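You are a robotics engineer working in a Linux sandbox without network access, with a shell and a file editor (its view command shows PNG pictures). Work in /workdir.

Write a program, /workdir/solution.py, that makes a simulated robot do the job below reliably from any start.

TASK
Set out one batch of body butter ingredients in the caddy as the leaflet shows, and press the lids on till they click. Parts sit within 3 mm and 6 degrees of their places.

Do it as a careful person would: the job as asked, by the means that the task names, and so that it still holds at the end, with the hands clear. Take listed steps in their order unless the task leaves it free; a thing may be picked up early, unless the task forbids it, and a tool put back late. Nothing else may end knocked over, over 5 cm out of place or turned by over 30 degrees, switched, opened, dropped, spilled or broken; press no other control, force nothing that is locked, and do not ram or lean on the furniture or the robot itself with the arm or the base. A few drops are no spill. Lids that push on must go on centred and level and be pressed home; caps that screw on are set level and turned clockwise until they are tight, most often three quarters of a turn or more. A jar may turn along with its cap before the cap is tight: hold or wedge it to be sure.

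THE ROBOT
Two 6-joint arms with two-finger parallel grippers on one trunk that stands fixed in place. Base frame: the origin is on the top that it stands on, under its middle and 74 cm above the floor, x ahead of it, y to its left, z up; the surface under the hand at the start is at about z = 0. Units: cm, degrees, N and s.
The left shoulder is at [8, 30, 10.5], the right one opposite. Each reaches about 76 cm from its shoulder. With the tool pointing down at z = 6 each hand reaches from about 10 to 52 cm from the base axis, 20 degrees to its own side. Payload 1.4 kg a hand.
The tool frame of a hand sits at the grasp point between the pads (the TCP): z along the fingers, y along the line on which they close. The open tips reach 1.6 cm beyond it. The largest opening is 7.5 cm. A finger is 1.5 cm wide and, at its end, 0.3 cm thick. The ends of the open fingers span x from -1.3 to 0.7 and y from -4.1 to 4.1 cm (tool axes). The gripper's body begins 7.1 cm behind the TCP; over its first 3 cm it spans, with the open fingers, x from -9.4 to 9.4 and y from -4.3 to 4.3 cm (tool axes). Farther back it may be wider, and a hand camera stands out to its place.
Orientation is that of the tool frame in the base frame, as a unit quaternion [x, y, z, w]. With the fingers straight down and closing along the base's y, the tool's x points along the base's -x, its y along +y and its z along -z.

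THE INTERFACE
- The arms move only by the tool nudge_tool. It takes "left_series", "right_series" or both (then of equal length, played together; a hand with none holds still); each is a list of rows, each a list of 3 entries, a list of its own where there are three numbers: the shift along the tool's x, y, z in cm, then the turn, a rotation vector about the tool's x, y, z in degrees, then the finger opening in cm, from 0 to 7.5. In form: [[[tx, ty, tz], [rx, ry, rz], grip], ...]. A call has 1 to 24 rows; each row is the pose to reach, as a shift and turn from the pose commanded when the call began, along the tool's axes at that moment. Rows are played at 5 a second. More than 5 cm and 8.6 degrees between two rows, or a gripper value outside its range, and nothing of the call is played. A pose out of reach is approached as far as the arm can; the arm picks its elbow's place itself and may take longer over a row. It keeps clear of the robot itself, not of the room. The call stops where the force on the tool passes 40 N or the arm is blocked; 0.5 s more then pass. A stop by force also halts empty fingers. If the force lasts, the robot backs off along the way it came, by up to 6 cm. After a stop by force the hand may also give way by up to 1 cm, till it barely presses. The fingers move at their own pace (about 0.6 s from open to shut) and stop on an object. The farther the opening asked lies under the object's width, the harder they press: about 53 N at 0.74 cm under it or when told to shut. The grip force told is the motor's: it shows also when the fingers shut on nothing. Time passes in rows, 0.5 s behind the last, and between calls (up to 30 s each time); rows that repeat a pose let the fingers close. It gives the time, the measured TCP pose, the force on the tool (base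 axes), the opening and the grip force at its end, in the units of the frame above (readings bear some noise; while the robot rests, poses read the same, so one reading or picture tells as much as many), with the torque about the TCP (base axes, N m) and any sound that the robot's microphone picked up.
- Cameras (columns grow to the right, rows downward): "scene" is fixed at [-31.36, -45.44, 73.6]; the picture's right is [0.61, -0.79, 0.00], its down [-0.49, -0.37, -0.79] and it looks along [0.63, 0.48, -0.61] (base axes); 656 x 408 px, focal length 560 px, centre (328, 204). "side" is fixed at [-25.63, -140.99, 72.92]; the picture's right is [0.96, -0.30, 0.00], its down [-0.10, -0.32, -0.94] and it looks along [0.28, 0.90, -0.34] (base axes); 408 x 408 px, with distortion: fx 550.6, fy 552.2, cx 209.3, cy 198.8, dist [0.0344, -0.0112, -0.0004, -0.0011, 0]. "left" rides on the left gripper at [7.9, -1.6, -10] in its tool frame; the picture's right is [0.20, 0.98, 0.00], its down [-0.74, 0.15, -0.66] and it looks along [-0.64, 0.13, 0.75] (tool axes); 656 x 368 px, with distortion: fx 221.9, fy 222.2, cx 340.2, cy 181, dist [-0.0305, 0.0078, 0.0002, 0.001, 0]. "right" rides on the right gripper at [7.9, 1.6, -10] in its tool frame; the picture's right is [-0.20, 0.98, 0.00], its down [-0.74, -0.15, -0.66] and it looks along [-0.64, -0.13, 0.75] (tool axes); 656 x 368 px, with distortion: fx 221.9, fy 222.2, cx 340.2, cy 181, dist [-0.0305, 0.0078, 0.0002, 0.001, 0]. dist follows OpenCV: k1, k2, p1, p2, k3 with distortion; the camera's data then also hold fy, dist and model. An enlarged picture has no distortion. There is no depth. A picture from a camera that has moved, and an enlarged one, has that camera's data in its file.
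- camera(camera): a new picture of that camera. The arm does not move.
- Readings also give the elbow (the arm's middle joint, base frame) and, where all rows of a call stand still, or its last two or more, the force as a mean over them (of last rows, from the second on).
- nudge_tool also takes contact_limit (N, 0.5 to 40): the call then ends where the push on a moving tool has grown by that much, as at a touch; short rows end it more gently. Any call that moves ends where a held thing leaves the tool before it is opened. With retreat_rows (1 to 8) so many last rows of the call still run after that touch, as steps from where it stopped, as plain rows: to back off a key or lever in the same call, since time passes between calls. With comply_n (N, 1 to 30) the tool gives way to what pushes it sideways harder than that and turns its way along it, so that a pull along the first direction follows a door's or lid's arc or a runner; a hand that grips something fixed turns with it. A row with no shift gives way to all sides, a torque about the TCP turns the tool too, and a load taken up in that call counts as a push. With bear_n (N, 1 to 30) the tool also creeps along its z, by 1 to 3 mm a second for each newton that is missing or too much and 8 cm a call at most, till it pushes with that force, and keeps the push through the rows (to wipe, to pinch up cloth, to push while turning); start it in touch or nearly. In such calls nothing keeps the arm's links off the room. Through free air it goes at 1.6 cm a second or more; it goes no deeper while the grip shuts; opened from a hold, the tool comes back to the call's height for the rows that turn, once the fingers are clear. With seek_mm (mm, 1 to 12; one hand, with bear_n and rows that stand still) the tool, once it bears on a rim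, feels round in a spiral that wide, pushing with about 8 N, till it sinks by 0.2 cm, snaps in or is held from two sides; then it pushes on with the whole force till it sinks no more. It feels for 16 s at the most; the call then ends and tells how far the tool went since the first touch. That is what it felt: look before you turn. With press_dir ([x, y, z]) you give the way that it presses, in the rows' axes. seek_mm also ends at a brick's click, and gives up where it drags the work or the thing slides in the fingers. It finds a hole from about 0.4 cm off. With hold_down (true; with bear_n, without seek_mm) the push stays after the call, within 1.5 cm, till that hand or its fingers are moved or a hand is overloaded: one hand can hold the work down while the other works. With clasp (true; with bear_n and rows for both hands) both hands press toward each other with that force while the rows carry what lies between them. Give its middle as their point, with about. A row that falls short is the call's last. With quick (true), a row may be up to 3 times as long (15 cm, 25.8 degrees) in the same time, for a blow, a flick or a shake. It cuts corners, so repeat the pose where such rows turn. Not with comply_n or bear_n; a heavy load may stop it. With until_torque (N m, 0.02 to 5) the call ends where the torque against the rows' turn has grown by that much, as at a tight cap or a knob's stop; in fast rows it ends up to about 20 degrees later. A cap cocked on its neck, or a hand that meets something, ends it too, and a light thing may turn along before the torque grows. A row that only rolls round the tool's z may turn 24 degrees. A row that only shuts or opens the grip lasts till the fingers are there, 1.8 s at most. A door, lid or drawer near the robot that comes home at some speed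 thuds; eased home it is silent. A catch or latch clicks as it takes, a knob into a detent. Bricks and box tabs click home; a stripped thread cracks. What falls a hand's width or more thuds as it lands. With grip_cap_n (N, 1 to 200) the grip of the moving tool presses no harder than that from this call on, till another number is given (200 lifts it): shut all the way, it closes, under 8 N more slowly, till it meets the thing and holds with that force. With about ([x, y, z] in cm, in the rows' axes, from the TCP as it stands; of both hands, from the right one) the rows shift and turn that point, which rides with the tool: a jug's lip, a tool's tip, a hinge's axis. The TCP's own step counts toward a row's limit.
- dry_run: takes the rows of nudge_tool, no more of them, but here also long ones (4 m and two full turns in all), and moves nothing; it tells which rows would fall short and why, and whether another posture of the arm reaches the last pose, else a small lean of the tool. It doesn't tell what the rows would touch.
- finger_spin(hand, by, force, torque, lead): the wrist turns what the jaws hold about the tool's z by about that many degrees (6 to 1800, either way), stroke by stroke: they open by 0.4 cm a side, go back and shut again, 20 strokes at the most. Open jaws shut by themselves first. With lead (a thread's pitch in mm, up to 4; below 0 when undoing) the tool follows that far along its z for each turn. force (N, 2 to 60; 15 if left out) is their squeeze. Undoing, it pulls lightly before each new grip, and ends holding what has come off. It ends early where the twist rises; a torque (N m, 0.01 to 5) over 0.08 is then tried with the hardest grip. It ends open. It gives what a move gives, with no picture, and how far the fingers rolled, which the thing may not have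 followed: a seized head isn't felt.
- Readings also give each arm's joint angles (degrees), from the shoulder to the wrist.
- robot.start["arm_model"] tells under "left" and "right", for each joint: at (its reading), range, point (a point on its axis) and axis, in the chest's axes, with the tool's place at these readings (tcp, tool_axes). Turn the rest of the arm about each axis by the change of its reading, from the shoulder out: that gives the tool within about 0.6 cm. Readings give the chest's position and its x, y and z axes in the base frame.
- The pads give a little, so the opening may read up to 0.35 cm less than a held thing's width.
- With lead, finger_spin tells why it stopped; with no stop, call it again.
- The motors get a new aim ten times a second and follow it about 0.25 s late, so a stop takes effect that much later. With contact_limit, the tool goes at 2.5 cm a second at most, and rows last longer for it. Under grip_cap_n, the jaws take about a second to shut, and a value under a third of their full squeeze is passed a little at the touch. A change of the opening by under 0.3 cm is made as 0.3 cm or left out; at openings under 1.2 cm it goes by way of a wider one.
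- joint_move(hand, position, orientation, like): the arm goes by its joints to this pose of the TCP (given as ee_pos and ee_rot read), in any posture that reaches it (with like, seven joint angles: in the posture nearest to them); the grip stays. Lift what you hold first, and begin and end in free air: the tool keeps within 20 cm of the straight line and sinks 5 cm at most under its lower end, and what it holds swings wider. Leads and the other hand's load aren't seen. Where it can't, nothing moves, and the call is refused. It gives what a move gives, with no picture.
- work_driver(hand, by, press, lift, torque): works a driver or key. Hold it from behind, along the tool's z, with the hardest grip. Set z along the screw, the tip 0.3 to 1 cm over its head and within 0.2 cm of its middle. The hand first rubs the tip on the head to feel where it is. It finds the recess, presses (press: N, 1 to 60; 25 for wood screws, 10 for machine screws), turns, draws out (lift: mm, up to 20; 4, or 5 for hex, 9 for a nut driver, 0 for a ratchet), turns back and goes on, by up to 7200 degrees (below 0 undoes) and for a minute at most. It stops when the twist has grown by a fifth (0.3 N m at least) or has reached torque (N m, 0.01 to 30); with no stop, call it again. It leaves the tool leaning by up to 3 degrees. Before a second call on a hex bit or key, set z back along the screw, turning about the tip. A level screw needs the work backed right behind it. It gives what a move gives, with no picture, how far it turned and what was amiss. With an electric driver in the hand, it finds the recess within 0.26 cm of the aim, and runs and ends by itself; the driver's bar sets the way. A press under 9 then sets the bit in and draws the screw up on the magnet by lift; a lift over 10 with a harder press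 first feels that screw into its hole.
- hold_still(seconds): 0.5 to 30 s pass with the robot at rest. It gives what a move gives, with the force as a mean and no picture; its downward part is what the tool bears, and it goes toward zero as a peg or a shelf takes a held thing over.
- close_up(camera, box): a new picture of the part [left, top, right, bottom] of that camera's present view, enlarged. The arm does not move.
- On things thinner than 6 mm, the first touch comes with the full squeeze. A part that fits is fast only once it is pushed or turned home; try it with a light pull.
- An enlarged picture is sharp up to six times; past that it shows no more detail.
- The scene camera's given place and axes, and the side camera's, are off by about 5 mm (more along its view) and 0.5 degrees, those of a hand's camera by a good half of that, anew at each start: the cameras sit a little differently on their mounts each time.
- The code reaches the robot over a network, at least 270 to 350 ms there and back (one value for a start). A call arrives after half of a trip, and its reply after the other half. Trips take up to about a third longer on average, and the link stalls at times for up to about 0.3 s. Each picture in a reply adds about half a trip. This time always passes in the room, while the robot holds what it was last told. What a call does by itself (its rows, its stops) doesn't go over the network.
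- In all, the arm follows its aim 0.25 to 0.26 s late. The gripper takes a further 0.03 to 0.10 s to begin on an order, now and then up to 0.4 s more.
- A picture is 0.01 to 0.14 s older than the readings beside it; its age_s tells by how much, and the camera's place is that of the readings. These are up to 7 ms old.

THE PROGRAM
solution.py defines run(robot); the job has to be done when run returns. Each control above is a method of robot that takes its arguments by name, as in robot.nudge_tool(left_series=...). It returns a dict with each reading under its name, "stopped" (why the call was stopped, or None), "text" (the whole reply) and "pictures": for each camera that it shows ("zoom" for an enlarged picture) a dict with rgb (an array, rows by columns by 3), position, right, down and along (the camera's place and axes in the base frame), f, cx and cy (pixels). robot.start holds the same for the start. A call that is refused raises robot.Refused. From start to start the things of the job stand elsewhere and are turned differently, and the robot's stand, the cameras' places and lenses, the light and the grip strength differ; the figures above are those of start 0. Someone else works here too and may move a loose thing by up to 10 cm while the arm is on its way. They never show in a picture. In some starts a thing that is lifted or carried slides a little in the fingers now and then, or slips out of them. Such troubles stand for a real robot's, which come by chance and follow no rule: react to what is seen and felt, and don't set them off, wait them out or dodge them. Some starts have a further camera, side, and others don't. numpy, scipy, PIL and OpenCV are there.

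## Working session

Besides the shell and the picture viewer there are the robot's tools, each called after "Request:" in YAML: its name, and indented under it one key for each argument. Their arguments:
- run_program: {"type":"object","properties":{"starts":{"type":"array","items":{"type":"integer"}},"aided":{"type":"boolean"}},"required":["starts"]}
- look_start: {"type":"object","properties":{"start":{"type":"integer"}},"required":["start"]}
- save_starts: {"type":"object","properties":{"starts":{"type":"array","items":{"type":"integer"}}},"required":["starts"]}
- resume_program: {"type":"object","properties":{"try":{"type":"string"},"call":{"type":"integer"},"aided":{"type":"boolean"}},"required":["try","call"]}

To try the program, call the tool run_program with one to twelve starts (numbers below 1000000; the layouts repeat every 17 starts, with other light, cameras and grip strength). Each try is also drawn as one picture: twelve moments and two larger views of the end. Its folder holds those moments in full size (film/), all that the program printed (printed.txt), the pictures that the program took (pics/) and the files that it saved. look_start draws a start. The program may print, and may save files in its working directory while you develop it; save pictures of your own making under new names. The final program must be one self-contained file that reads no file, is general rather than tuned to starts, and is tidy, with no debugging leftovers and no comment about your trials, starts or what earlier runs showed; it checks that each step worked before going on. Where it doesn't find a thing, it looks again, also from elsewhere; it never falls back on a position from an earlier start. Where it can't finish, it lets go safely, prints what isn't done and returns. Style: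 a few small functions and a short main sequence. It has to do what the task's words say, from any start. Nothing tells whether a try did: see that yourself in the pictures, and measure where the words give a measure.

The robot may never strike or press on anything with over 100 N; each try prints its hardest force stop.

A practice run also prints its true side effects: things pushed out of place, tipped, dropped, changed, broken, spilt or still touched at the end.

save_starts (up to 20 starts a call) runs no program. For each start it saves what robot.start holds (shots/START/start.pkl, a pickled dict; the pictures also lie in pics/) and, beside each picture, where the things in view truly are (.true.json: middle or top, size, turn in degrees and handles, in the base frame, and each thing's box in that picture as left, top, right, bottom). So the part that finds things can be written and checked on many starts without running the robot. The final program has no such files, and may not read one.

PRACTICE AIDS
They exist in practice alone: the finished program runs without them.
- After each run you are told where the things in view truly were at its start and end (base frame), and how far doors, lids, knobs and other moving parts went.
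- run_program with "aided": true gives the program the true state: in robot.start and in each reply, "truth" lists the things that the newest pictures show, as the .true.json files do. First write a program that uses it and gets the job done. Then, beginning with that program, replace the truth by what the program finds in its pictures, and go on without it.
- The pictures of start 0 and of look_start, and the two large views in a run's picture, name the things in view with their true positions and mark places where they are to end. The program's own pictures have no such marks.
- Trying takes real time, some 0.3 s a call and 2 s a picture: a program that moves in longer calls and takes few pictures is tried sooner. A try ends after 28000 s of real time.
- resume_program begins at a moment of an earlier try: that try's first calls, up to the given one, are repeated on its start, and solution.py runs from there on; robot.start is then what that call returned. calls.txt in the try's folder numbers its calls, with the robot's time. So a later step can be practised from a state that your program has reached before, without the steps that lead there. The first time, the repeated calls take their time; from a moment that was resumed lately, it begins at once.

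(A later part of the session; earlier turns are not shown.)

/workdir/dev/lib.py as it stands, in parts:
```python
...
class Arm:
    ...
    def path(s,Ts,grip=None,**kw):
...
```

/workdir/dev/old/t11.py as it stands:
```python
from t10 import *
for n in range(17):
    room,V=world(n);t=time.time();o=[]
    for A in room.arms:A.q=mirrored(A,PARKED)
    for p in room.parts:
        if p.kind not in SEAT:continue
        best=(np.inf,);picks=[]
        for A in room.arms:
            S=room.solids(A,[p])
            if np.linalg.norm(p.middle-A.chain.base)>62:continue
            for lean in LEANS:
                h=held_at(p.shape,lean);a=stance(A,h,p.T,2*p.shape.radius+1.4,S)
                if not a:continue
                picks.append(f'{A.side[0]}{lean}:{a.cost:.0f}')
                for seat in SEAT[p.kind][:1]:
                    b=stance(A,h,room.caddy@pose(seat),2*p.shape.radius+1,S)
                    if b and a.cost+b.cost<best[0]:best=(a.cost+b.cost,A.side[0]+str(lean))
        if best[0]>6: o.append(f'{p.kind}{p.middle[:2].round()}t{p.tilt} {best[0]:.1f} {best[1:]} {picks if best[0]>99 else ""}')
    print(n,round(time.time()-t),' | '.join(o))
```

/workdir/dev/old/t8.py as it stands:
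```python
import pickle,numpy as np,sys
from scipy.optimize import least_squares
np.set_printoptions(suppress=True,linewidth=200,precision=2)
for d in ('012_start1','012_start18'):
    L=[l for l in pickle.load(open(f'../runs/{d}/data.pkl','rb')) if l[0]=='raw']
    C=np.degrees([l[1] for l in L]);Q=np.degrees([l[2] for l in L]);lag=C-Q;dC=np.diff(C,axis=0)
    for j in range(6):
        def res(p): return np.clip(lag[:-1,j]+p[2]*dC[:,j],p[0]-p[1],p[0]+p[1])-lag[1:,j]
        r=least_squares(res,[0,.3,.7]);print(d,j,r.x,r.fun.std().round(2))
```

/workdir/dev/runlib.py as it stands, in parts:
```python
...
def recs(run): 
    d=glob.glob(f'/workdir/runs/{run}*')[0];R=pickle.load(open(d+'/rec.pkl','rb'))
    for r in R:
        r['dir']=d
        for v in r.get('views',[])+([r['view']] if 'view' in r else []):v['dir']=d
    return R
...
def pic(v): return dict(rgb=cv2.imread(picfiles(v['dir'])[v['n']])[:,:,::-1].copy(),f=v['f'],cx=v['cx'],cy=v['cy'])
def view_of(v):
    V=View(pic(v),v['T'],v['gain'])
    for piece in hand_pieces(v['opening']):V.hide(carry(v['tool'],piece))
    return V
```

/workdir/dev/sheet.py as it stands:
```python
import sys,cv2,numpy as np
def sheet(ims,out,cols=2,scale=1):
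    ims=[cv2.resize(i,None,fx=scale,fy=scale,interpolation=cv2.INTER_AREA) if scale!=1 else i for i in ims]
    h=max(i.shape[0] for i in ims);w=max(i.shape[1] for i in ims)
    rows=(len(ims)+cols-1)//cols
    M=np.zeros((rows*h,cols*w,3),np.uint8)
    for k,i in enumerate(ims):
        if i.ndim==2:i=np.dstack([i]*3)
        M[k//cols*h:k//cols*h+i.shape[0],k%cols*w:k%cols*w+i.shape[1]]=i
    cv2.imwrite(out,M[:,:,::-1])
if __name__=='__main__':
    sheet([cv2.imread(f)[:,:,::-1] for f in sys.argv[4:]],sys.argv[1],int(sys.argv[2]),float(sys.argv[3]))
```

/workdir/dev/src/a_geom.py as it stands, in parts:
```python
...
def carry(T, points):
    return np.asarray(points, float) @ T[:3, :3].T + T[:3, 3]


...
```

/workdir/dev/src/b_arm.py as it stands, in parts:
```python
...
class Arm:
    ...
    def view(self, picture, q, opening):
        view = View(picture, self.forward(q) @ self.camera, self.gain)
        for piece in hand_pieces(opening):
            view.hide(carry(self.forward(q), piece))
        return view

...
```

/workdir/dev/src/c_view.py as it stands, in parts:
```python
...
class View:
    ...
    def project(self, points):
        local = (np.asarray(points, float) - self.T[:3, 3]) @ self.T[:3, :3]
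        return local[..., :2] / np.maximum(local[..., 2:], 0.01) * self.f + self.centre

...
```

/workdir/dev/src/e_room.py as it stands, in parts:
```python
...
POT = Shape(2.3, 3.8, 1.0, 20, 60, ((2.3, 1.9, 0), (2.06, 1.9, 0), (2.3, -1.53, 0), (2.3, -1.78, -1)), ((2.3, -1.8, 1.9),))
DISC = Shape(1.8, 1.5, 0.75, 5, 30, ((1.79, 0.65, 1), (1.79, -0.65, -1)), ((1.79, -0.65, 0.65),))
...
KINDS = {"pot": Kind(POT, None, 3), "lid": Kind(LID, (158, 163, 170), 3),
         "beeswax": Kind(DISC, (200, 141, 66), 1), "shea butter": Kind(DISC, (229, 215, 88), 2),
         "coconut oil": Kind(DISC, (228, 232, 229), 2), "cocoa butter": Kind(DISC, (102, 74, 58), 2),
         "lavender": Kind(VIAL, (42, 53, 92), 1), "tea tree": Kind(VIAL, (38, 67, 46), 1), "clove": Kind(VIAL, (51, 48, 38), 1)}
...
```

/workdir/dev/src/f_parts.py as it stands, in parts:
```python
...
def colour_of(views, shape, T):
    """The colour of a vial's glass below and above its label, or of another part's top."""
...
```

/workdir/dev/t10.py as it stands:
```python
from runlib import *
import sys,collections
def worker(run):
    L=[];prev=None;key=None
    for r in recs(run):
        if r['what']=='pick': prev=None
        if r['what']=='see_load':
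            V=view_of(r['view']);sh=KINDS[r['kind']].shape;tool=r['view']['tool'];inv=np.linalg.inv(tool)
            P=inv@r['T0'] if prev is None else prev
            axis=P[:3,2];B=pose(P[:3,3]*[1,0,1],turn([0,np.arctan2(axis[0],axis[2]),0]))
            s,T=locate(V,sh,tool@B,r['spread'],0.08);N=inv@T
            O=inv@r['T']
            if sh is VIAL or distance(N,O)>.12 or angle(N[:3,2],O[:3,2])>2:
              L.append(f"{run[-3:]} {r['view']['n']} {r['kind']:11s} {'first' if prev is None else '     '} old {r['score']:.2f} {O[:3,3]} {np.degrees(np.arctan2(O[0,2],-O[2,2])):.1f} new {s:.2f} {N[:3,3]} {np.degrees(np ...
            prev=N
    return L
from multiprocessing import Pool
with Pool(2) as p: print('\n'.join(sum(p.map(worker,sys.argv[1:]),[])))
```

```bash
cd /workdir/dev; cat src/c_view.py; cat src/d_calib.py; cat hooks.py; cat runlib.py; cat t8.py; cat t11.py; cat t17.py
```

```text
def hand_pieces(opening):
    """The corners of the fingers and of the gripper's body at their two ends, in the tool's axes."""
    def end(corners, ys):
        return [(x, y, z) for x, z in corners for y in ys]

    h = opening / 2
    fingers = [[end([(-0.6, 1.6), (0.7, 1.6)], (s * h, s * (h + 0.3))), end([(-9.4, -5.5), (0.7, -6)], (s * h, s * (h + 2.5)))] for s in (-1, 1)]
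    return np.array(fingers + [[end([(-9.4, z), (0.7, z)], (-4.6, 4.6)) for z in (-6, -9)]])


class View:
    """A picture and the pose of its camera. What the hand hides reads as NaN."""

    def __init__(self, picture, T, gain=1.0):
        self.rgb, self.T = (picture["rgb"] * gain).astype(np.float32), T
        self.f, self.centre = picture["f"], np.array([picture["cx"], picture["cy"]])

    def hide(self, points):
        mask = np.zeros(self.rgb.shape[:2], np.uint8)
        hull = cv2.convexHull(np.clip(self.project(points.reshape(-1, 3)), -2e4, 2e4).astype(np.int32))
        cv2.fillConvexPoly(mask, hull, 1)
        cv2.polylines(mask, [hull], True, 1, int(0.024 * self.f))
        self.rgb[mask > 0] = np.nan

    @cached_property
    def edges(self):
        """For each pixel the distance to the nearest edge, and that edge's doubled direction times its clearness."""
        smooth = cv2.GaussianBlur(np.sqrt(self.rgb) * 16, (5, 5), 0.8)
        dx, dy = (np.nan_to_num(cv2.Sobel(smooth, -1, *order)) for order in ((1, 0), (0, 1)))
        lines = cv2.Canny(dx.astype(np.int16), dy.astype(np.int16), 12, 20, L2gradient=True)
        distance, nearest = distance_transform_edt(lines == 0, return_indices=True)
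        doubled = (((dy - 1j * dx) ** 2).sum(2) / ((dx ** 2 + dy ** 2).sum(2) + 900))[tuple(nearest)]
        return np.dstack([distance + 0 * smooth[..., 0], doubled.real, doubled.imag]).astype(np.float32)

    def project(self, points):
        local = (np.asarray(points, float) - self.T[:3, 3]) @ self.T[:3, :3]
        return local[..., :2] / np.maximum(local[..., 2:], 0.01) * self.f + self.centre

    def ray(self, uv):
        return np.r_[(uv - self.centre) / self.f, 1] @ self.T[:3, :3].T

    def scale(self, point):
        """Pixels to the centimetre at that point."""
        return self.f / np.maximum(1.0, (point - self.T[:3, 3]) @ self.T[:3, 2])

    def worth(self, points):
        """How well the points show, from 0 to 1."""
        return np.isfinite(self.colours(points)[:, 0]) * np.clip(2.5 - np.linalg.norm(points - self.T[:3, 3], axis=1) / 22, 0, 1)

    def colours(self, points):
        return sample(self.rgb, self.project(points))

    def across(self, points, tangents):
        """Where points of an outline show, and the direction across the outline there."""
        uv = self.project(points)
        along = unit(self.project(points + 0.01 * tangents) - uv)
        return uv, along[..., ::-1] * [-1, 1]


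def sample(image, uv):
    grid = np.resize(np.clip(uv, -9, 9999).astype(np.float32), (uv.size // 256 + 1, 128, 2))
    values = cv2.remap(image, grid, None, cv2.INTER_LINEAR, borderValue=(np.nan,) * 4)
    return values.reshape(-1, 3)[:uv.size // 2].reshape(*uv.shape[:-1], 3)


def nearest_edges(view, uv, normals, signs, reach):
    """Offsets in pixels to the best edge across each outline point, and the edges' strengths."""
    blur = max(0.7, reach / 5)
    steps = np.arange(-24, 25) * (reach + 3 * blur) / 24
    profiles = sample(view.rgb, uv[:, None] + normals[:, None] * steps[:, None])
    profiles = gaussian_filter1d(profiles, 0.5 * blur / (steps[1] - steps[0]), axis=1, order=1, truncate=3) * blur / (steps[1] - steps[0])
    strength = np.where(signs[:, None] == 0, np.linalg.norm(profiles, axis=2) / 1.7, signs[:, None] * profiles.mean(2))
    seen = np.isfinite(strength[:, np.abs(steps) <= reach / 2]).all(1)
    strength = np.nan_to_num(strength)
    peaks = (strength >= np.roll(strength, 1, 1)) & (strength >= np.roll(strength, -1, 1)) & (np.abs(steps) <= reach)
    best = np.clip((np.sqrt(np.maximum(strength, 0)) * peaks * np.exp(-0.7 * (steps / reach) ** 2)).argmax(1), 1, 47)
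    a, b, c = (strength[np.arange(len(uv)), best + k] for k in (-1, 0, 1))
    offsets = steps[best] + (steps[1] - steps[0]) * np.clip((a - c) / np.minimum(2 * (a - 2 * b + c), -1e-6), -1, 1)
    return offsets, np.where(seen, b * (best > 1), np.nan)


def fit(view, outline, T, spread, reaches):
    """Refines the pose T of a thing till its outline lies on the picture's edges.

    spread: how far T may be off (cm and radians); reaches: how far edges are sought, round by round (cm).
    Gives the pose, the share of the visible outline that fits, and the share that is visible.
    """
    x, spread = np.zeros(6), np.repeat(spread, 6 // len(spread))
    for reach in reaches:
        now = nudged(T, x)
        points, tangents, signs = outline(carry(np.linalg.inv(now), view.T[:3, 3]))
        uv, normals = view.across(carry(now, points), tangents @ now[:3, :3].T)
        reach = max(1.5, reach * view.scale(now[:3, 3]))
        offsets, strength = nearest_edges(view, uv, normals, signs, reach)
        clear = np.nan_to_num(strength) ** 2 / (np.nan_to_num(strength) ** 2 + 9)
        slopes = np.array([((view.project(carry(nudged(T, x + d), points)) - uv) * normals).sum(1) for d in 1e-4 * np.eye(6)]).T / 1e-4
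        step, noise = np.zeros(6), max(0.4, reach / 6)
        for width in noise * np.array([6, 4, 2, 1.5, 1, 1]):
            weights = clear / (1 + ((offsets - slopes @ step) / width) ** 2) ** 2 / (2 * noise) ** 2
            step = np.linalg.solve((slopes.T * weights) @ slopes + np.diag(spread ** -2.0), slopes.T @ (weights * offsets) - x / spread ** 2)
        x = x + step
    seen = np.isfinite(strength)
    fits = clear * (np.abs(offsets - slopes @ step) < 2 * noise)
    return nudged(T, x), fits.sum() / max(1, seen.sum()), seen.mean()


LABELS = [(u - 3.53, u + 3.53, -1.63, 0.63) for u in (-8.2, 0, 8.2)] + [(u - 2.92, u + 2.92, -4.975, -3.435) for u in (-4.4, 4.4)]
CADDY, CADDY_TOP = (-12.8, 12.8, -7.0, 7.0), 3.5
BOARD, BOARD_TOP = (-16.0, 16.0, -33.0, 33.0), 1.0
STEP = 0.4  # of the maps in which flat things are sought
GRID = np.stack(np.meshgrid(np.arange(-10, 75, STEP), np.arange(-75, 95, STEP), indexing="ij"), -1)


def rectangles(boxes, sign, spacing):
    """The outline of flat rectangles, for fit."""
    points, tangents = [], []
    for u0, u1, v0, v1 in boxes:
        corners = np.array([(u0, v0, 0), (u1, v0, 0), (u1, v1, 0), (u0, v1, 0)])
        for a, b in zip(corners, np.roll(corners, -1, 0)):
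            row = np.linspace(a, b, int(np.linalg.norm(b - a) / spacing) + 3)[1:-1]
            points.extend(row)
            tangents.extend([unit(b - a)] * len(row))
    return np.array(points), np.array(tangents), np.full(len(points), sign)


def inside(boxes, xy, T=pose(), margin=0.0):
    """Whether the places lie in any of the boxes, which are given in the axes of the level pose T."""
    u, v = np.moveaxis((xy - T[:2, 3]) @ T[:2, :2], -1, 0)
    return np.any([(u > a - margin) & (u < b + margin) & (v > c - margin) & (v < d + margin) for a, b, c, d in boxes], 0)


def ground(view, height):
    """The view's colours on the map's grid at that height, as far as it sees well."""
    points = np.dstack([GRID, np.full(GRID.shape[:2], height)])
    near = np.linalg.norm(points - view.T[:3, 3], axis=2, keepdims=True) < 70
    return np.where(near, view.colours(points), np.nan)


def match(values, height, pattern, radius, yaws):
    """The best score and pose of a flat pattern in a map, at one of the turns given in degrees."""
    values = np.nan_to_num(values).astype(np.float32)
    span = np.arange(-int(radius / STEP), int(radius / STEP) + 1) * STEP
    around, best = np.stack(np.meshgrid(span, span, indexing="ij"), -1), (-np.inf, None)
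    for yaw in np.radians(yaws):
        kernel = pattern(around @ turn(yaw * UP)[:2, :2]).astype(np.float32)
        scores = cv2.filter2D(values, -1, kernel / np.abs(kernel).sum(), borderType=cv2.BORDER_CONSTANT)
        at = np.unravel_index(scores.argmax(), scores.shape)
        if scores[at] > best[0]:
            best = scores[at], pose([*GRID[at], height], turn(yaw * UP))
    return best


def greenness(rgb):
    return np.clip((rgb[..., 1] / (rgb[..., 0] + 1) - 1.12) * 12, -1, 1)


def label_or_wood(rgb):
    wood = np.clip((rgb[..., 0] / (rgb[..., 1] + 5) - 1.1) * 8, 0, 1)
    return np.clip((rgb.min(-1) - 140) / 50, 0, 1) - wood


def caddy_outline(eye):
    return CADDY_OUTLINE


CADDY_OUTLINE = rectangles(LABELS, -1, 0.5)


def levelled(caddy):
    return pose([*caddy[:2, 3], CADDY_TOP], turn(yaw_of(caddy) * UP))


def find_caddy(view, like=None):
    """The caddy's pose, or None; like is a pose with about the right turn. The camera may be tipped."""
    def pattern(uv):
        return 3.0 * inside(LABELS, uv) - inside([CADDY], uv)

    yaws = np.arange(0, 360, 5) if like is None else np.degrees(yaw_of(like)) + np.arange(-10, 11, 5)
    T, found = view.T, []
    for pitch in np.radians([-6, -3, 0, 3, 6]):
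        view.T = nudged(T, np.r_[0, 0, 0, pitch * unit(np.cross(T[:3, 2], UP))])
        score, caddy = match(label_or_wood(ground(view, CADDY_TOP)), CADDY_TOP, pattern, 15, yaws)
        found.append((score, T @ np.linalg.inv(view.T) @ caddy))
    view.T = T
    caddy, share, seen = fit(view, caddy_outline, max(found, key=lambda f: f[0])[1], (3, 0.1), (1, 0.7, 0.5, 0.3, 0.15, 0.1))
    return caddy if share > 0.88 and seen > 0.65 else None


def find_board_and_leaflet(views):
    """The poses of the green board and of the leaflet's foot, from the middle colours of all views."""
    maps = np.sort([ground(view, 0.7) for view in views], 0)
    middle = np.take_along_axis(maps, np.isfinite(maps).sum(0, keepdims=True) // 2 % len(views), 0)[0]
    board = match(greenness(middle), 0, lambda uv: 2.0 * inside([BOARD], uv) - inside([BOARD], uv, margin=3), 41, range(-90, 90, 2))[1]
    white = np.clip(middle.min(2) - 150, -30, 30)
    white[inside([BOARD], GRID, board)] = -30
    foot, around = [(0, 2.5, -21, 21), (0, 6, -21, -18), (0, 6, 18, 21)], [(-2.5, 0, -21, 21), (0, 6, -24, -21), (0, 6, 21, 24)]
    return board, match(white, 0, lambda uv: 1.0 * inside(foot, uv) - inside(around, uv), 25, range(-40, 41, 2))[1]
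def balance_colours(arm, pictures):
    """Sets the camera's gains so that the board shows its usual green."""
    pixels = np.concatenate([p["rgb"][::4, ::4].reshape(-1, 3) for p in pictures]).astype(float)
    green = pixels[(pixels[:, 1] > 1.12 * pixels[:, 0]) & (pixels[:, 1] > pixels[:, 2]) & (pixels[:, 1] > 70)]
    if len(green) > 100:
        arm.gain = np.array([116, 145, 133]) / np.median(green, 0)


def calibrate_camera(arm, pictures):
    """Finds where the camera truly sits from the open fingertips, which stay dark in all pictures."""
    view, A, b = View(pictures[0], arm.camera), np.zeros((3, 3)), np.zeros(3)
    bright = cv2.resize(np.sort([p["rgb"].max(2) for p in pictures], 0)[-3], None, fx=4, fy=4, interpolation=cv2.INTER_CUBIC)
    for tip in np.array([(0.7, -3.9, 1.6), (0.7, 3.9, 1.6)]):
        size = int(6.5 * view.scale(tip))
        u, v = ((view.project(tip) + 0.5) * 4).astype(int) - size
        window = bright[v:v + 2 * size, u:u + 2 * size]
        blobs = cv2.connectedComponents(np.uint8(window < np.percentile(window, [1, 45]).mean()))[1]
        rows, cols = np.nonzero(blobs == blobs.flat[window.argmin()])
        apex = np.array([u + cols[rows <= rows.min() + size / 16].mean(), v + rows.min()])
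        ray = unit(view.ray((apex + 0.5) / 4 - 0.5))
        A, b = A + np.eye(3) - np.outer(ray, ray), b + tip - ray * (ray @ tip)
    arm.camera[:3, 3] = np.linalg.solve(A, b)


def calibrate_arms(arms, sightings, caddy):
    """Fits the arms' joint offsets and the level caddy's pose to sightings (arm, q, caddy in the camera's axes)."""
    def apply(x):
        for arm, (offsets, slip) in zip(arms, [(x[k:k + 6], x[k + 6:k + 9]) for k in (3, 12)]):
            rest = arm.chain.inverse(pose(arm.chain.base + [34, 0, 1.5], DOWN))
            arm.offsets = offsets.copy()
            arm.shift = (arm.chain.forward(rest) - arm.chain.forward(rest + offsets))[:3, 3] + slip
        return pose([x[0], x[1], CADDY_TOP], turn(x[2] * UP))

    def errors(x):
        back = np.linalg.inv(apply(x))
        gaps = [back @ arm.forward(q) @ arm.camera @ seen for arm, q, seen in sightings]
        spread = np.tile([0.015, 0.012, 0.012, 0.08, 0.05, 0.06, 0.5, 0.5, 0.5], 2)
        return np.concatenate([np.r_[gap[:3, 3] / 0.2, turn_of(gap[:3, :3]) / 0.007] for gap in gaps] + [x[3:] / spread])

    result = least_squares(errors, np.r_[caddy[:2, 3], yaw_of(caddy), np.zeros(18)], loss="soft_l1")
    return apply(result.x)


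# ---- dev hooks
import pickle, traceback, time
np.set_printoptions(suppress=True, linewidth=220, precision=2)
_LOG = open("log.txt", "w", buffering=1); _REC = []; _S = dict(n=0, reply={}, truth=[], t=0)
_NAMES={'small glass pot':'pot','pot lid':'lid','beeswax disc':'beeswax','shea butter disc':'shea butter','coconut oil disc':'coconut oil','cocoa butter disc':'cocoa butter','lavender vial':'lavender','tea tree vial':'tea tree','clove vial':'clove'}
def log(*a): print(f"[{_S['n']} {_S['t']:.0f}s]", *a, file=_LOG)
class _Proxy:
    def __init__(s, r): s.r = r; s.start = r.start; s.Refused = r.Refused
    def __getattr__(s, k):
        def f(**kw):
            _S["n"] += 1
            try: rep = getattr(s.r, k)(**kw)
            except s.Refused as e: log("REFUSED", k, e); raise
            _S["t"] = rep.get("time_s", _S["t"]); _S["reply"] = rep
            if rep.get("truth") is not None: _S["truth"] = rep["truth"]
            odd = [l for l in rep.get("text", "").split("\n") if l.startswith("heard") or "short" in l]
            if rep.get("stopped") or odd or "bear_n" in kw:
                side = "left" if "left_series" in kw else "right"
                log("  !", k, {a: b for a, b in kw.items() if "series" not in a}, "stopped:", (rep.get("stopped") or "").replace("the force on the tool changed by as much as was asked; the commanded pose now lies on the row's line, as far along as the tool got", "touch"), odd, rep.get(side + "_force"), rep.get(side + "_ee_pos"), rep.get(side + "_opening"))
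            return rep
        return f
_view0 = Arm.view
def _view(self, picture, q, opening):
    v = _view0(self, picture, q, opening)
    v.rec = dict(n=picture.get("n"), f=picture["f"], cx=picture["cx"], cy=picture["cy"], T=v.T, gain=self.gain, tool=self.forward(q), opening=opening, side=self.side, truth=picture.get("truth"))
    _S["view"] = v.rec
    return v
Arm.view = _view
_snap0 = Arm.snap
def _snap(self, *a):
    s = _snap0(self, *a); s[0]["n"] = _S["n"]; s[0]["truth"] = _S["truth"]; return s
Arm.snap = _snap
def _err(p):
    T = [t for t in _S["truth"] if _NAMES.get(t["name"]) == p.kind]
    if not T: return ""
    t = min(T, key=lambda t: np.linalg.norm(p.middle - t["centre"])); return f"err {p.middle - t['centre']} tilt {angle(p.T[:3,2],UP):.0f}/{t.get('tilt')}"
_sight0 = sight
def sight(arm, part, spread, **k):
    p = _sight0(arm, part, spread, **k); who = traceback.extract_stack()[-2].name
    _REC.append(dict(what=who, view=_S["view"], kind=part.kind, T0=part.T, spread=spread, T=p.T, score=p.score))
    log(f"   sight/{who} {p.kind} {p.score:.2f}", p.middle, "moved", p.middle - part.middle, f"{angle(p.T[:3,2],part.T[:3,2]):.0f}deg", _err(p)); return p
_fit0 = fit
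def fit(view, outline, T, *a):
    r = _fit0(view, outline, T, *a); who = traceback.extract_stack()[-2].name
    if who != "find_caddy" and r[1] > 0.8:
        _REC.append(dict(what="caddy", view=view.rec, T0=T, T=r[0], score=r[1]))
        log(f"   caddy share {r[1]:.2f} seen {r[2]:.2f}", r[0][:3, 3], f"yaw {np.degrees(yaw_of(r[0])):.1f} tilt {angle(r[0][:3,2],UP):.1f}")
    return r
_fp0 = find_parts
def find_parts(room, views):
    P = _fp0(room, views)
    _REC.append(dict(what="survey", views=[v.rec for v in views], caddy=room.caddy, board=room.board, leaflet=room.leaflet, seated=[(p.kind, p.T) for p in room.seated], parts=[(p.kind, p.T, p.score) for p in P], arms=[(a.offsets, a.shift, a.camera, a.gain) for a in room.arms]))
    log("survey caddy", room.caddy[:2, 3], "; ".join(f"{p.kind} {p.score:.2f} {p.middle.round(1)} {angle(p.T[:3,2],UP):.0f}" for p in P)); return P
_np0 = next_plan
def next_plan(room, goals):
    p = _np0(room, goals)
    if p.arm: log(f"PLAN {p.part.kind} {p.part.middle} {p.arm.side} lean {p.lean} cost {p.cost:.1f} ->", p.goal.middle if p.goal else ("spot", p.spot.middle, p.spot.T[:3, 2]))
    return p
_check0 = check
def check(c, m):
    if not c: log("TROUBLE", m)
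    _check0(c, m)
def _trace(name):
    f = globals()[name]
    def g(*a, **k):
        r = f(*a, **k); arm = next(x for x in a if isinstance(x, Arm))
        log(f"  {name} done", arm.tool[:3, 3], "open", arm.opening, r if isinstance(r, (float, bool)) else ""); return r
    globals()[name] = g
for _n in ("lower", "pick", "align", "insert", "let_go"): _trace(_n)
_play0 = Arm.play
def _play(self, joints, **o):
    q, lag = self.q, self.lag; ok = _play0(self, joints, **o); r = _S["reply"]
    _REC.append(dict(what="play", n=_S["n"], side=self.side, q0=q, lag0=lag, joints=np.array(joints), q=self.q, lag=self.lag, o=o, stopped=r["stopped"], force=r.get(self.side + "_force"), who=[f.name for f in traceback.extract_stack()][-6:-1]))
    return ok
Arm.play = _play
_settle0 = Arm.settle
def _settle(self, tool, within):
    n = _S["n"]; _settle0(self, tool, within); log(f"   settle {_S['n'] - n} calls", self.tool[:3, 3] - tool[:3, 3])
Arm.settle = _settle
_press0 = press
def press(room, goal):
    a = _press0(room, goal); log("  press done", a.side, f"lean {angle(-a.tool[:3,2],UP):.0f}", a.clicks); return a
_run0 = run
def run(robot):
    t = time.time()
    try:
        P = _Proxy(robot); _run0(P)
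        if robot.start.get("truth") is not None:
            for cam in ("scene", "side"):
                with suppress(Exception): _REC.append(dict(what="end", truth=robot.camera(camera=cam)["truth"], first=robot.start["truth"]))
    except Exception: log(traceback.format_exc()); raise
    finally: pickle.dump(_REC, open("rec.pkl", "wb")); log(f"END real {time.time()-t:.0f}s cpu {time.process_time():.0f}s")
import os
_DROPS = {195: {"pot": 1, "lid": 1}, 196: {"beeswax": 1, "coconut oil": 1, "lavender": 1}, 198: {"pot": 0.1, "coconut oil": 0.1, "lid": 0.1, "tea tree": 0.1},
          200: {"pot": 0.7, "shea butter": 0.7, "lid": 0.7, "lavender": 0.7}}.get(int(os.getcwd().split("start")[-1]) if "start" in os.getcwd() else 0, {})
_travel0 = travel
def travel(room, arm, q):
    if arm.load and arm.load.kind in _DROPS:
        share = _DROPS.pop(arm.load.kind); c = way_over(Space(room, arm, arm.opening, load=arm.load), q)[1]
        arm.follow([c[0], c[0] + share * (c[-1] - c[0])]); log("TEST DROP", arm.load.kind, arm.tool[:3, 3])
        arm.fingers(arm.opening + 0.6); arm.fingers(0); raise Trouble("test drop")
    return _travel0(room, arm, q)
from core import *
def recs(run): 
    d=glob.glob(f'/workdir/runs/{run}*')[0];R=pickle.load(open(d+'/rec.pkl','rb'))
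    for r in R:
        r['dir']=d
        for v in r.get('views',[])+([r['view']] if 'view' in r else []):v['dir']=d
    return R
@lru_cache
def picfiles(d): return dict(zip([int(l.split()[0]) for l in open(d+'/calls.txt') if 'close_up' in l],sorted(glob.glob(d+'/pics/*zoom.png'),key=lambda f:int(f.split('/')[-1].split('_')[0]))))
def pic(v): return dict(rgb=cv2.imread(picfiles(v['dir'])[v['n']])[:,:,::-1].copy(),f=v['f'],cx=v['cx'],cy=v['cy'])
def view_of(v):
    V=View(pic(v),v['T'],v['gain'])
    for piece in hand_pieces(v['opening']):V.hide(carry(v['tool'],piece))
    return V
from runlib import *
import sys
def dr(V,shape,T,im,col):
    uv,sh=outlines(V,shape,T[None,:3,3],T[None,:3,2],24)
    for c,s in zip(uv[0],sh[0]):
        if s:
            for p in c: cv2.circle(im,(int(round(p.real)),int(round(p.imag))),1,col,-1)
    return im
def show(items,cols=4,w=390,h=300,out='/workdir/v/a.png'):
    ims=[]
    for r,T,shape,txt in items:
        V=view_of(r['view']);im=np.clip(pic(r['view'])['rgb']*r['view']['gain'],0,255).astype(np.uint8).copy()
        if T is not None: dr(V,shape,T,im,(255,0,0))
        s=min(w/im.shape[1],h/im.shape[0]);im=cv2.resize(im,None,fx=s,fy=s,interpolation=cv2.INTER_AREA)
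        cv2.putText(im,txt,(5,18),0,.55,(255,255,0),2);ims.append(im)
    sheet(ims,out,cols)
if __name__=='__main__':
    items=[]
    for a in sys.argv[1:]:
        run,ns=a.split(':');ns=[int(n) for n in ns.split(',')]
        for r in recs('*_start'+run):
            if 'kind' in r and r['view']['n'] in ns: items.append((r,r['T'],KINDS[r['kind']].shape,f"{run} {r['view']['n']} {r['score']:.2f} {angle(r['T'][:3,2],UP):.0f}"))
    show(items,3,520,400)
from runlib import *
import sys
st=pickle.load(open('/workdir/shots/0/start.pkl','rb'))
class Rb: start=st
def room_of(r):
    arms=[Arm(Rb,s) for s in('left','right')]
    for a,x in zip(arms,r['arms']): a.offsets,a.shift,a.camera,a.gain=x;a.q=mirrored(a,PARKED)
    room=Room(arms,r['caddy'],r['board'],r['leaflet']);room.seated=[Part(k,T) for k,T in r['seated']];room.loose=[Part(*p) for p in r['parts']]
    return room
def worker(run):
    L=[]
    for r in recs(run):
        if r['what']=='survey':
            room=room_of(r);V=[view_of(v) for v in r['views']];t=time.time();P=find_parts(room,V);t=time.time()-t
            old=room.loose
            new=[f"{p.kind} {p.score:.2f} {p.middle.round(1)} {angle(p.T[:3,2],UP):.0f}" for p in P if not any(o.kind==p.kind and distance(o.T,p.T)<.7 for o in old)]
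            gone=[f"{p.kind} {p.score:.2f} {p.middle.round(1)}" for p in old if not any(o.kind==p.kind and distance(o.T,p.T)<.7 for o in P)]
            known=[p.moved(room.caddy) for p in room.seated]
            C=[p for sh in (POT,LID,DISC,VIAL) for p in candidates(room,V,sh,True) if not any(p.enters(o) or o.enters(p) for o in known+P) and 'cocoa' not in p.kind]
            C=sorted(C,key=lambda p:-p.score)[:4]
            L.append(f"{run[-3:]} {t:.0f}s seated {len(room.seated)} new {new} gone {gone} | "+'; '.join(f"{p.kind} {p.score:.2f} {p.middle.round(1)} {angle(p.T[:3,2],UP):.0f}" for p in C))
    return L
if __name__=='__main__':
  from multiprocessing import Pool
  with Pool(2) as p: print('\n'.join(sum(p.map(worker,sys.argv[1:],1),[])))
from t11 import *
import collections
def col(views,T,mode):
    C=[]
    for view in views:
        eye=carry(np.linalg.inv(T),view.T[:3,3]);front=RING[np.argsort(RING@eye)[-4:]]
        steep=unit(eye)[2]>mode
        P=[r*front+z*UP for r,z in (((1.25,1.1),(1.35,0.9)) if steep else ((1.4,-2.8),(1.4,-2.3),(1.4,.5)))]
        C.extend(view.colours(carry(T,np.vstack(P))))
    return np.ma.median(np.ma.masked_invalid(C),0).filled(0)
def odd(c):
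    seen=np.log(c+5);return {k:np.hypot(np.std(g)/.06,np.mean(g)/.3) for k,(s,colour,_) in KINDS.items() if s is VIAL for g in [seen-np.log(np.add(colour,5))]}
for d in sorted(glob.glob('/workdir/runs/019*')+glob.glob('/workdir/runs/020*')):
    for r in recs(d.split('/')[-1]):
        if r['what']=='inspect' and KINDS[r['kind']].shape is VIAL:
            V=[view_of(r['view'])];e=unit(carry(np.linalg.inv(r['T']),V[0].T[:3,3]))[2];o=[]
            for mode in (2,-2):
                c=col(V,r['T'],mode);x=odd(c);o.append(f"{c.round()} own {x[r['kind']]:.1f} other {min(v for k,v in x.items() if k!=r['kind']):.1f}")
            print(d[-3:],r['kind'][:3],f"{e:.2f}",*o)
```

```bash
cd /workdir/dev; sed -n 120,210p ../runs/021_start212/log.txt | cut -c1-220; cat > t18.py <<'E'
from t11 import *
from t8 import dr
R=recs('021_start212')
S=[r for r in R if r['what']=='survey']
ims=[]
for r in S[:3]:
    T=[p for p in r['parts'] if np.linalg.norm(p[1][:2,3]-[36.6,19])<1][0][1]
    V=[view_of(v) for v in r['views']]
    worth=np.array([view.worth(carry(T, 2.5 * np.vstack([np.eye(3), -np.eye(3)]))).mean() for view in V])
    ks=[k for k in np.argsort(-worth)[:6] if worth[k] > worth.max() / 3]
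    print([ (k,round(worth[k],2),colour_of([V[k]],DISC,T).round()) for k in ks], colour_of([V[k] for k in ks[:4]],DISC,T))
    for k in ks[:4]:
        im=np.clip(pic(r['views'][k])['rgb']*r['views'][k]['gain'],0,255).astype(np.uint8).copy()
        u,v=V[k].project(T[:3,3]).astype(int);cv2.circle(im,(u,v),22,(255,0,0),1);ims.append(cv2.resize(im,None,fx=.62,fy=.62,interpolation=cv2.INTER_AREA))
sheet(ims,'/workdir/v/a.png',4)
E
python t18.py
```

```text
[211 421s] PLAN shea butter [29.11 26.49  1.82] left lean 20 cost 1.0 -> [ 0.   3.6 -0.1]
[213 426s]    sight/inspect shea butter 0.85 [29.08 26.6   1.78] moved [-0.03  0.1  -0.04] 3deg err [-0.02  0.1  -0.02] tilt 1/0
[215 432s]   lower done [28.66 26.55  5.89] open 5.2 0.12106781276583975
[216 432s]    sight/pick shea butter 0.03 [29.19 26.94  1.97] moved [0.11 0.35 0.19] 4deg err [ 7.09 -0.66  0.17] tilt 3/0
[216 432s] TROUBLE the shea butter is not where it was
[254 518s] survey caddy [35.62 -0.99] shea butter 0.59 [22.1 27.7  1.8] 1; lid 0.50 [ 47.2 -30.    1.7] 1; cocoa butter 0.49 [44.1 26.5  1.8] 3; lid 0.49 [ 16.7 -33.1   1.3] 15; coconut oil 0.49 [36.5 31.3  1.9] 2; tea t
[254 518s] PLAN shea butter [44.64 17.32  1.84] left lean 20 cost 1.1 -> [ 0.   3.6 -0.1]
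[256 538s]    sight/inspect shea butter 0.84 [44.88 17.11  1.66] moved [ 0.25 -0.21 -0.18] 2deg err [ 0.18 -0.09 -0.14] tilt 1/0
[258 544s]   lower done [44.57 17.19  5.84] open 5.1 0.031787486298356885
[259 544s]    sight/pick shea butter 0.82 [44.82 17.06  1.64] moved [-0.06 -0.06 -0.14] 0deg err [ 0.12 -0.14 -0.16] tilt 1/0
[264 554s]    settle 5 calls [-0.09  0.05 -0.23]
[265 556s]   lower done [44.47 17.23  3.32] open 5.1 0.11931387324131734
[268 560s]    sight/see_load shea butter 0.60 [44.92 17.16  5.42] moved [ 0.02  0.06 -0.03] 1deg err [ 0.22 -0.04 -0.08] tilt 1/0
[268 560s]   pick done [44.52 17.23  7.01] open 3.56 
[270 564s]    caddy share 1.00 seen 0.61 [35.74 -1.2   3.58] yaw -90.1 tilt 0.7
[270 564s]    caddy share 1.00 seen 0.61 [35.74 -1.21  3.56] yaw -90.1 tilt 0.7
[270 564s]    caddy share 1.00 seen 0.61 [35.74 -1.21  3.57] yaw -90.1 tilt 0.7
[271 564s]    sight/see_seated pot 0.72 [39.35 -1.17  4.26] moved [0.01 0.03 0.09] 1deg err [ 0.15 -0.17  0.16] tilt 1/0
[272 564s]    sight/see_load shea butter 0.52 [37.5   0.98 14.01] moved [ 0.07  0.04 -0.06] 1deg err [ 0.2  -0.12  0.01] tilt 1/1
[274 570s]   lower done [39.19 -1.01  9.15] open 3.48 0.31160284798493354
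[275 570s]    caddy share 0.95 seen 0.62 [35.65 -1.31  3.61] yaw -90.1 tilt 0.9
[275 570s]    caddy share 0.95 seen 0.62 [35.65 -1.31  3.61] yaw -90.1 tilt 0.9
[276 570s]    sight/see_load shea butter 0.60 [39.48 -1.23  7.5 ] moved [0.04 0.05 0.01] 0deg err [ 0.08 -0.23  0.1 ] tilt 1/2
[281 580s]    settle 5 calls [ 0.03 -0.03 -0.09]
[281 580s]   align done [39.01 -1.01  8.91] open 3.48 
[282 582s]   insert done [38.82 -1.16  8.  ] open 3.48 
[284 585s]   let_go done [38.94 -1.19 12.  ] open 4.6 
[285 585s]    caddy share 0.98 seen 0.55 [35.71 -1.26  3.57] yaw -90.0 tilt 0.8
[285 585s]    caddy share 0.98 seen 0.55 [35.71 -1.27  3.56] yaw -90.0 tilt 0.8
[285 585s]    caddy share 0.98 seen 0.55 [35.71 -1.26  3.57] yaw -90.0 tilt 0.7
[286 585s]    sight/see_seated shea butter 0.77 [39.33 -1.16  3.54] moved [0.01 0.09 0.09] 0deg err [ 0.03 -0.16  0.14] tilt 1/0
[286 585s] PLAN shea butter [22.08 27.68  1.78] left lean 20 cost 1.2 -> [0.  3.6 1.4]
[288 591s]    sight/inspect shea butter 0.84 [22.13 27.86  1.79] moved [0.05 0.17 0.  ] 1deg err [ 0.03  0.26 -0.01] tilt 1/0
[290 597s]   lower done [21.75 27.63  5.92] open 5.2 0.12100172741619841
[291 597s]    sight/pick shea butter 0.84 [22.08 27.66  1.76] moved [-0.05 -0.2  -0.03] 0deg err [-0.02  0.06 -0.04] tilt 1/0
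[294 602s]    settle 3 calls [-0.06 -0.01 -0.06]
[295 605s]   lower done [21.79 27.64  3.5 ] open 5.2 0.18798717514217447
[298 609s]    sight/see_load shea butter 0.61 [22.18 27.82  5.92] moved [ 0.01  0.08 -0.01] 0deg err [ 0.08  0.02 -0.08] tilt 2/0
[298 609s]   pick done [21.86 27.6   7.51] open 3.48 
[300 614s]    caddy share 1.00 seen 0.61 [35.65 -1.3   3.57] yaw -90.1 tilt 0.7
[300 614s]    caddy share 1.00 seen 0.61 [35.66 -1.31  3.55] yaw -90.1 tilt 0.7
[300 614s]    caddy share 1.00 seen 0.61 [35.65 -1.29  3.58] yaw -90.1 tilt 0.7
[301 614s]    sight/see_seated pot 0.67 [39.21 -1.31  4.22] moved [-0.04 -0.01  0.07] 1deg err [ 0.01 -0.31  0.12] tilt 1/0
[302 614s]    sight/see_load shea butter 0.52 [37.56  0.66 14.03] moved [0.05 0.05 0.01] 1deg err [ 0.06 -0.14  0.03] tilt 1/1
[304 620s]   lower done [39.01 -1.07  9.01] open 3.48 0.3333451186180807
[305 620s]    caddy share 0.95 seen 0.61 [35.7  -1.27  3.59] yaw -90.1 tilt 0.9
[305 620s]    caddy share 0.95 seen 0.61 [35.7  -1.28  3.58] yaw -90.1 tilt 0.9
[305 620s]    caddy share 0.95 seen 0.61 [35.69 -1.27  3.59] yaw -90.1 tilt 0.9
[306 620s]    sight/see_load shea butter 0.53 [39.25 -1.31  7.4 ] moved [ 0.05  0.03 -0.02] 1deg err [ 0.05 -0.21  0.1 ] tilt 1/2
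[311 630s]    settle 5 calls [-0.04 -0.11 -0.07]
[311 630s]   align done [39.   -1.06  8.85] open 3.48 
[312 632s]   insert done [39.   -1.01  7.9 ] open 3.48 
[314 636s]   let_go done [39.26 -0.9  11.89] open 4.6 
[315 636s]    caddy share 0.99 seen 0.55 [35.82 -1.16  3.54] yaw -89.9 tilt 0.8
[315 636s]    caddy share 0.98 seen 0.55 [35.83 -1.16  3.54] yaw -89.9 tilt 0.9
[315 636s]    caddy share 0.99 seen 0.55 [35.83 -1.16  3.54] yaw -89.9 tilt 0.8
[315 636s]    caddy share 0.99 seen 0.55 [35.82 -1.16  3.55] yaw -89.9 tilt 0.8
[316 636s]    sight/see_seated shea butter 0.62 [39.51 -1.01  4.94] moved [0.1  0.13 0.02] 3deg err [ 0.21 -0.11  0.04] tilt 2/0
[316 636s] PLAN coconut oil [36.59 19.11  1.84] left lean 30 cost 1.2 -> [ 8.2  3.6 -0.1]
[318 640s]    sight/inspect coconut oil 0.76 [36.74 19.11  1.76] moved [ 0.15 -0.   -0.08] 3deg err [  0.14 -12.19  -0.04] tilt 0/0
[320 647s]   lower done [36.22 19.24  5.67] open 5.2 0.1517994901628812
[321 647s]    sight/pick coconut oil 0.69 [36.74 18.82  1.64] moved [-0.   -0.29 -0.12] 1deg err [  0.14 -12.48  -0.16] tilt 1/0
[324 652s]    settle 3 calls [-0.01 -0.06 -0.11]
[325 655s]   lower done [36.28 18.97  3.3 ] open 5.2 0.13613814005100291
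[328 659s]    sight/see_load coconut oil 0.54 [36.83 18.91  5.79] moved [ 0.06  0.05 -0.  ] 1deg err [  0.23 -12.39   3.99] tilt 1/0
[328 659s]   pick done [36.27 19.05  7.23] open 3.51 
[330 663s]    caddy share 1.00 seen 0.28 [35.67 -1.33  3.61] yaw -89.8 tilt 0.6
[330 663s]    caddy share 1.00 seen 0.28 [35.69 -1.34  3.58] yaw -89.9 tilt 0.7
[330 663s]    caddy share 1.00 seen 0.28 [35.66 -1.31  3.63] yaw -89.8 tilt 0.6
[331 663s]    sight/see_seated pot 0.68 [39.27 -9.57  4.35] moved [-0.03 -0.07  0.06] 0deg err [ 0.07 -0.27  0.25] tilt 1/0
[332 663s]    sight/see_load coconut oil 0.49 [36.87 -6.43 13.46] moved [ 0.05  0.   -0.01] 0deg err [ 16.87 -25.93  11.66] tilt 1/0
[334 669s]   lower done [38.72 -9.1   8.68] open 3.51 0.5650603729625508
[335 669s]    caddy share 0.98 seen 0.27 [35.62 -1.29  3.69] yaw -89.7 tilt 0.8
[335 669s]    caddy share 1.00 seen 0.27 [35.63 -1.3   3.68] yaw -89.8 tilt 0.8
[335 669s]    caddy share 0.98 seen 0.27 [35.63 -1.29  3.68] yaw -89.8 tilt 0.9
[335 669s]    caddy share 0.96 seen 0.27 [35.62 -1.28  3.71] yaw -89.7 tilt 0.8
[335 669s]    caddy share 0.98 seen 0.27 [35.61 -1.28  3.7 ] yaw -89.7 tilt 0.7
[336 669s]    sight/see_load coconut oil 0.53 [39.07 -9.43  7.23] moved [0.01 0.09 0.02] 1deg err [ 19.07 -28.93   5.43] tilt 1/0
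[341 680s]    settle 5 calls [-0.06  0.09  0.07]
[341 680s]   align done [38.83 -8.99  9.05] open 3.51 
[342 681s]   insert done [38.8  -9.21  8.19] open 3.51 
[344 684s]   let_go done [38.99 -9.2  12.29] open 4.6 
[345 684s]    caddy share 0.96 seen 0.13 [35.75 -1.49  3.51] yaw -89.7 tilt 0.1
[345 684s]    caddy share 0.96 seen 0.13 [35.78 -1.59  3.44] yaw -89.6 tilt 0.1
[345 684s]    caddy share 0.96 seen 0.13 [35.78 -1.52  3.46] yaw -89.8 tilt 0.2
[345 684s]    caddy share 1.00 seen 0.13 [35.7  -1.3   3.67] yaw -89.7 tilt 0.4
[345 684s]    caddy share 0.96 seen 0.13 [35.69 -1.4   3.59] yaw -89.5 tilt 0.2
[346 684s]    sight/see_seated coconut oil 0.44 [39.24 -9.49  3.55] moved [-0.15  0.21  0.13] 1deg err [ 19.24 -28.99   1.75] tilt 1/0
[346 684s] PLAN coconut oil [20.08 19.57  1.92] right lean 30 cost 1.3 -> [8.2 3.6 1.4]
[350 698s]    sight/inspect coconut oil 0.86 [19.88 19.74  2.53] moved [-0.21  0.17  0.61] 3deg err [-0.12  0.24  0.73] tilt 2/0
[352 704s]   lower done [19.76 19.4   6.61] open 5.12 0.1567199231834266
[(np.int64(3), np.float64(1.0), array([94., 86., 88.], dtype=float32)), (np.int64(4), np.float64(0.76), array([88., 78., 77.], dtype=float32)), (np.int64(7), np.float64(0.72), array([108.,  97.,  96.], dtype=float32)), (np.int64(5), np.float64(0.71), array([81., 71., 68.], dtype=float32)), (np.int64(0), np.float64(0.67), array([124., 117., 124.], dtype=float32)), (np.int64(2), np.float64(0.65), array([101.,  89.,  87.], dtype=float32))] [91.1  81.86 82.07]
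[(np.int64(3), np.float64(1.0), array([100.,  93.,  96.], dtype=float32)), (np.int64(4), np.float64(0.88), array([86., 76., 75.], dtype=float32)), (np.int64(5), np.float64(0.74), array([79., 70., 68.], dtype=float32)), (np.int64(7), np.float64(0.71), array([102.,  92.,  92.], dtype=float32)), (np.int64(0), np.float64(0.67), array([117., 110., 116.], dtype=float32)), (np.int64(11), np.float64(0.49), array([119.,  85.,  67.], dtype=float32))] [89.46 83.72 82.06]
[(np.int64(3), np.float64(1.0), array([104.,  96.,  99.], dtype=float32)), (np.int64(0), np.float64(0.83), array([122., 115., 123.], dtype=float32)), (np.int64(5), np.float64(0.78), array([86., 76., 74.], dtype=float32)), (np.int64(4), np.float64(0.72), array([95., 84., 82.], dtype=float32)), (np.int64(7), np.float64(0.67), array([108.,  97.,  97.], dtype=float32)), (np.int64(11), np.float64(0.56), array([113.,  81.,  63.], dtype=float32))] [100.48  90.96  94.14]
```

View /workdir/v/a.png

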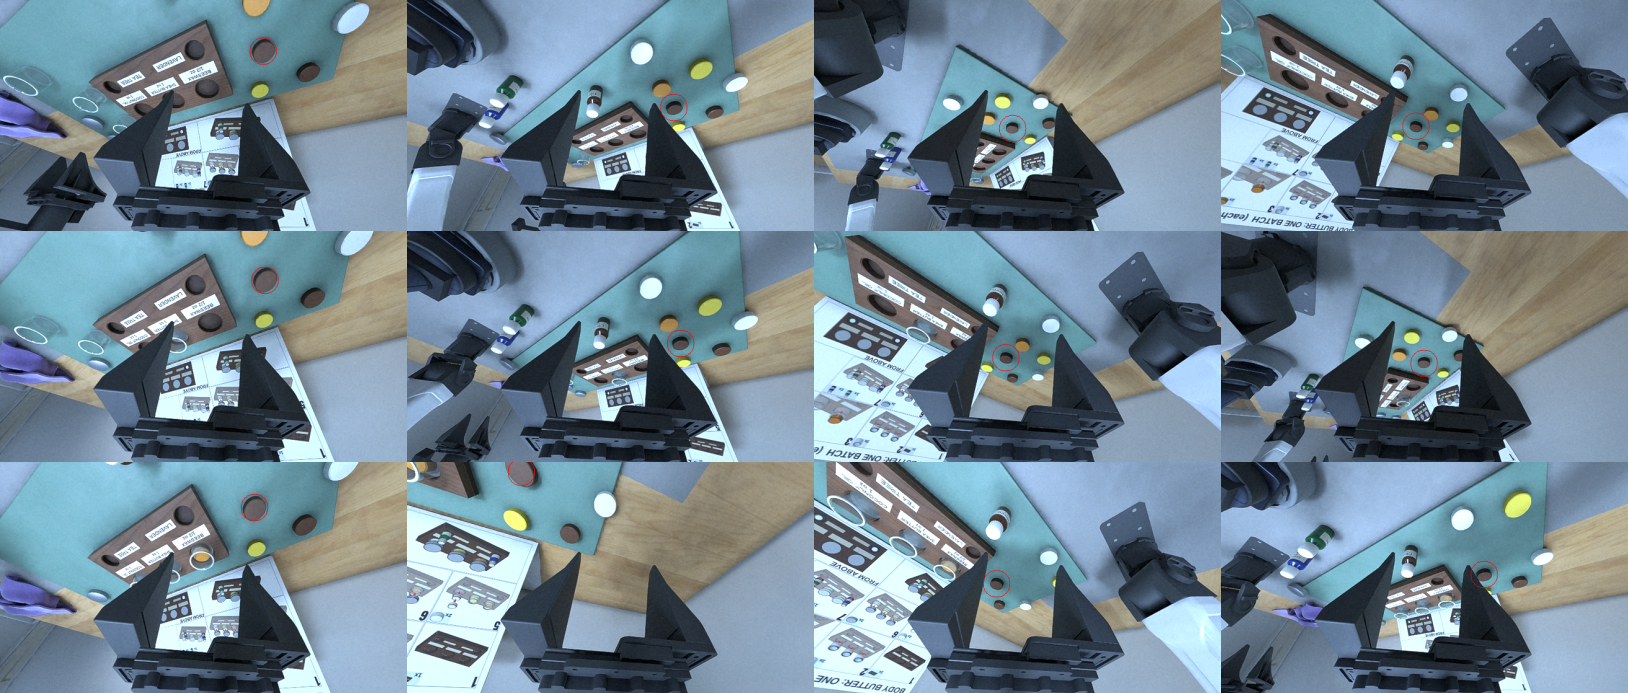

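```bash
cd /workdir/dev; cat > t19.py <<'E'
from t11 import *
NAMES={'small glass pot':'pot','pot lid':'lid','beeswax disc':'beeswax','shea butter disc':'shea butter','coconut oil disc':'coconut oil','cocoa butter disc':'cocoa butter','lavender vial':'lavender','tea tree vial':'tea tree','clove vial':'clove'}
def true_kind(truths,T):
    best=(1.5,None)
    for tr in truths:
        for t in tr or []:
            if t['name'] in NAMES:
                d=np.linalg.norm(T[:3,3]-t['centre'])
                if d<best[0]: best=(d,NAMES[t['name']])
    return best[1]
def worker(run):
    out=[]
    try: R=recs(run)
    except Exception as e: return out
    for r in R:
        try:
            if r['what']=='survey':
                V=[view_of(v) for v in r['views']];tr=[v.get('truth') for v in r['views']]
                for kind,T,s in r['parts']:
                    sh=KINDS[kind].shape
                    if sh is POT: continue
                    worth=np.array([view.worth(carry(T, 2.5 * np.vstack([np.eye(3), -np.eye(3)]))).mean() for view in V])
                    ks=[k for k in np.argsort(-worth)[:6] if worth[k] > worth.max() / 3]
                    out.append((run,'survey',kind,true_kind(tr,T),colour_of([V[k] for k in ks[:4]],sh,T),[colour_of([V[k]],sh,T) for k in ks],s,T,r['views'][ks[0]]['n']))
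            elif r['what'] in('inspect','pick','see_load','see_seated') and KINDS[r['kind']].shape is not POT:
                if r['what']=='see_load' and np.random.rand()<.7: continue
                V=view_of(r['view']);c=colour_of([V],KINDS[r['kind']].shape,r['T'])
                out.append((run,r['what'],r['kind'],true_kind([r['view'].get('truth')],r['T']),c,[c],r['score'],r['T'],r['view']['n']))
        except Exception as e: print(run,repr(e))
    return out
if __name__=='__main__':
    from multiprocessing import Pool
    runs=[d.split('/')[-1] for d in sorted(glob.glob('/workdir/runs/01[3-9]*')+glob.glob('/workdir/runs/02*')) if os.path.exists(d+'/rec.pkl')]
    print(len(runs))
    with Pool(2) as p: O=sum(p.map(worker,runs,1),[])
    pickle.dump(O,open('colours.pkl','wb'));print(len(O))
E
sed -i 's/^from t11 import \*/from t11 import *\nimport os/' t19.py; cat core.py | head -20; time python t19.py 2>&1 | tail -20
```

```text
import glob,os,pickle,sys,time
os.environ.setdefault('OPENBLAS_NUM_THREADS','1')
for _f in sorted(glob.glob('/workdir/dev/src/*.py')): exec(compile(open(_f).read(),_f,'exec'))
np.set_printoptions(suppress=True,linewidth=220,precision=2)
from sheet import sheet
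def camT(p): return pose(p['position'],Rotation.from_matrix(np.array([p['right'],p['down'],p['along']]).T).as_matrix())
def draw(view,outline,T,im=None,col=(255,0,0),raw=None):
    im=np.clip(np.nan_to_num(view.rgb),0,255).astype(np.uint8).copy() if im is None else im
    P=outline(carry(np.linalg.inv(T),view.T[:3,3]))[0]
    for u in view.project(carry(T,P)):
        if np.abs(u).max()<5000: cv2.circle(im,(int(round(u[0])),int(round(u[1]))),0,col,-1)
    return im
def draw_solids(view,solids,im,col=(255,0,0)):
    for s in solids:
        T=np.linalg.inv(np.vstack([s[:12].reshape(3,4),[0,0,0,1]]));h,r,a,b=s[12:]
        t=np.linspace(0,2*np.pi,33)+.01;ring=np.c_[r*np.cos(t)+a*np.sign(np.cos(t)),r*np.sin(t)+b*np.sign(np.sin(t)),0*t]
        U=[np.clip(view.project(carry(T,ring+[0,0,z])),-3000,3000).astype(np.int32) for z in (0,h)]
        cv2.polylines(im,U,True,col);cv2.polylines(im,[cv2.convexHull(np.vstack(U))],True,col)
    return im
def draw_balls(view,balls,im,col=(0,255,0)):
37
2966
real	0m21.831s
user	0m37.564s
sys	0m2.154s
```

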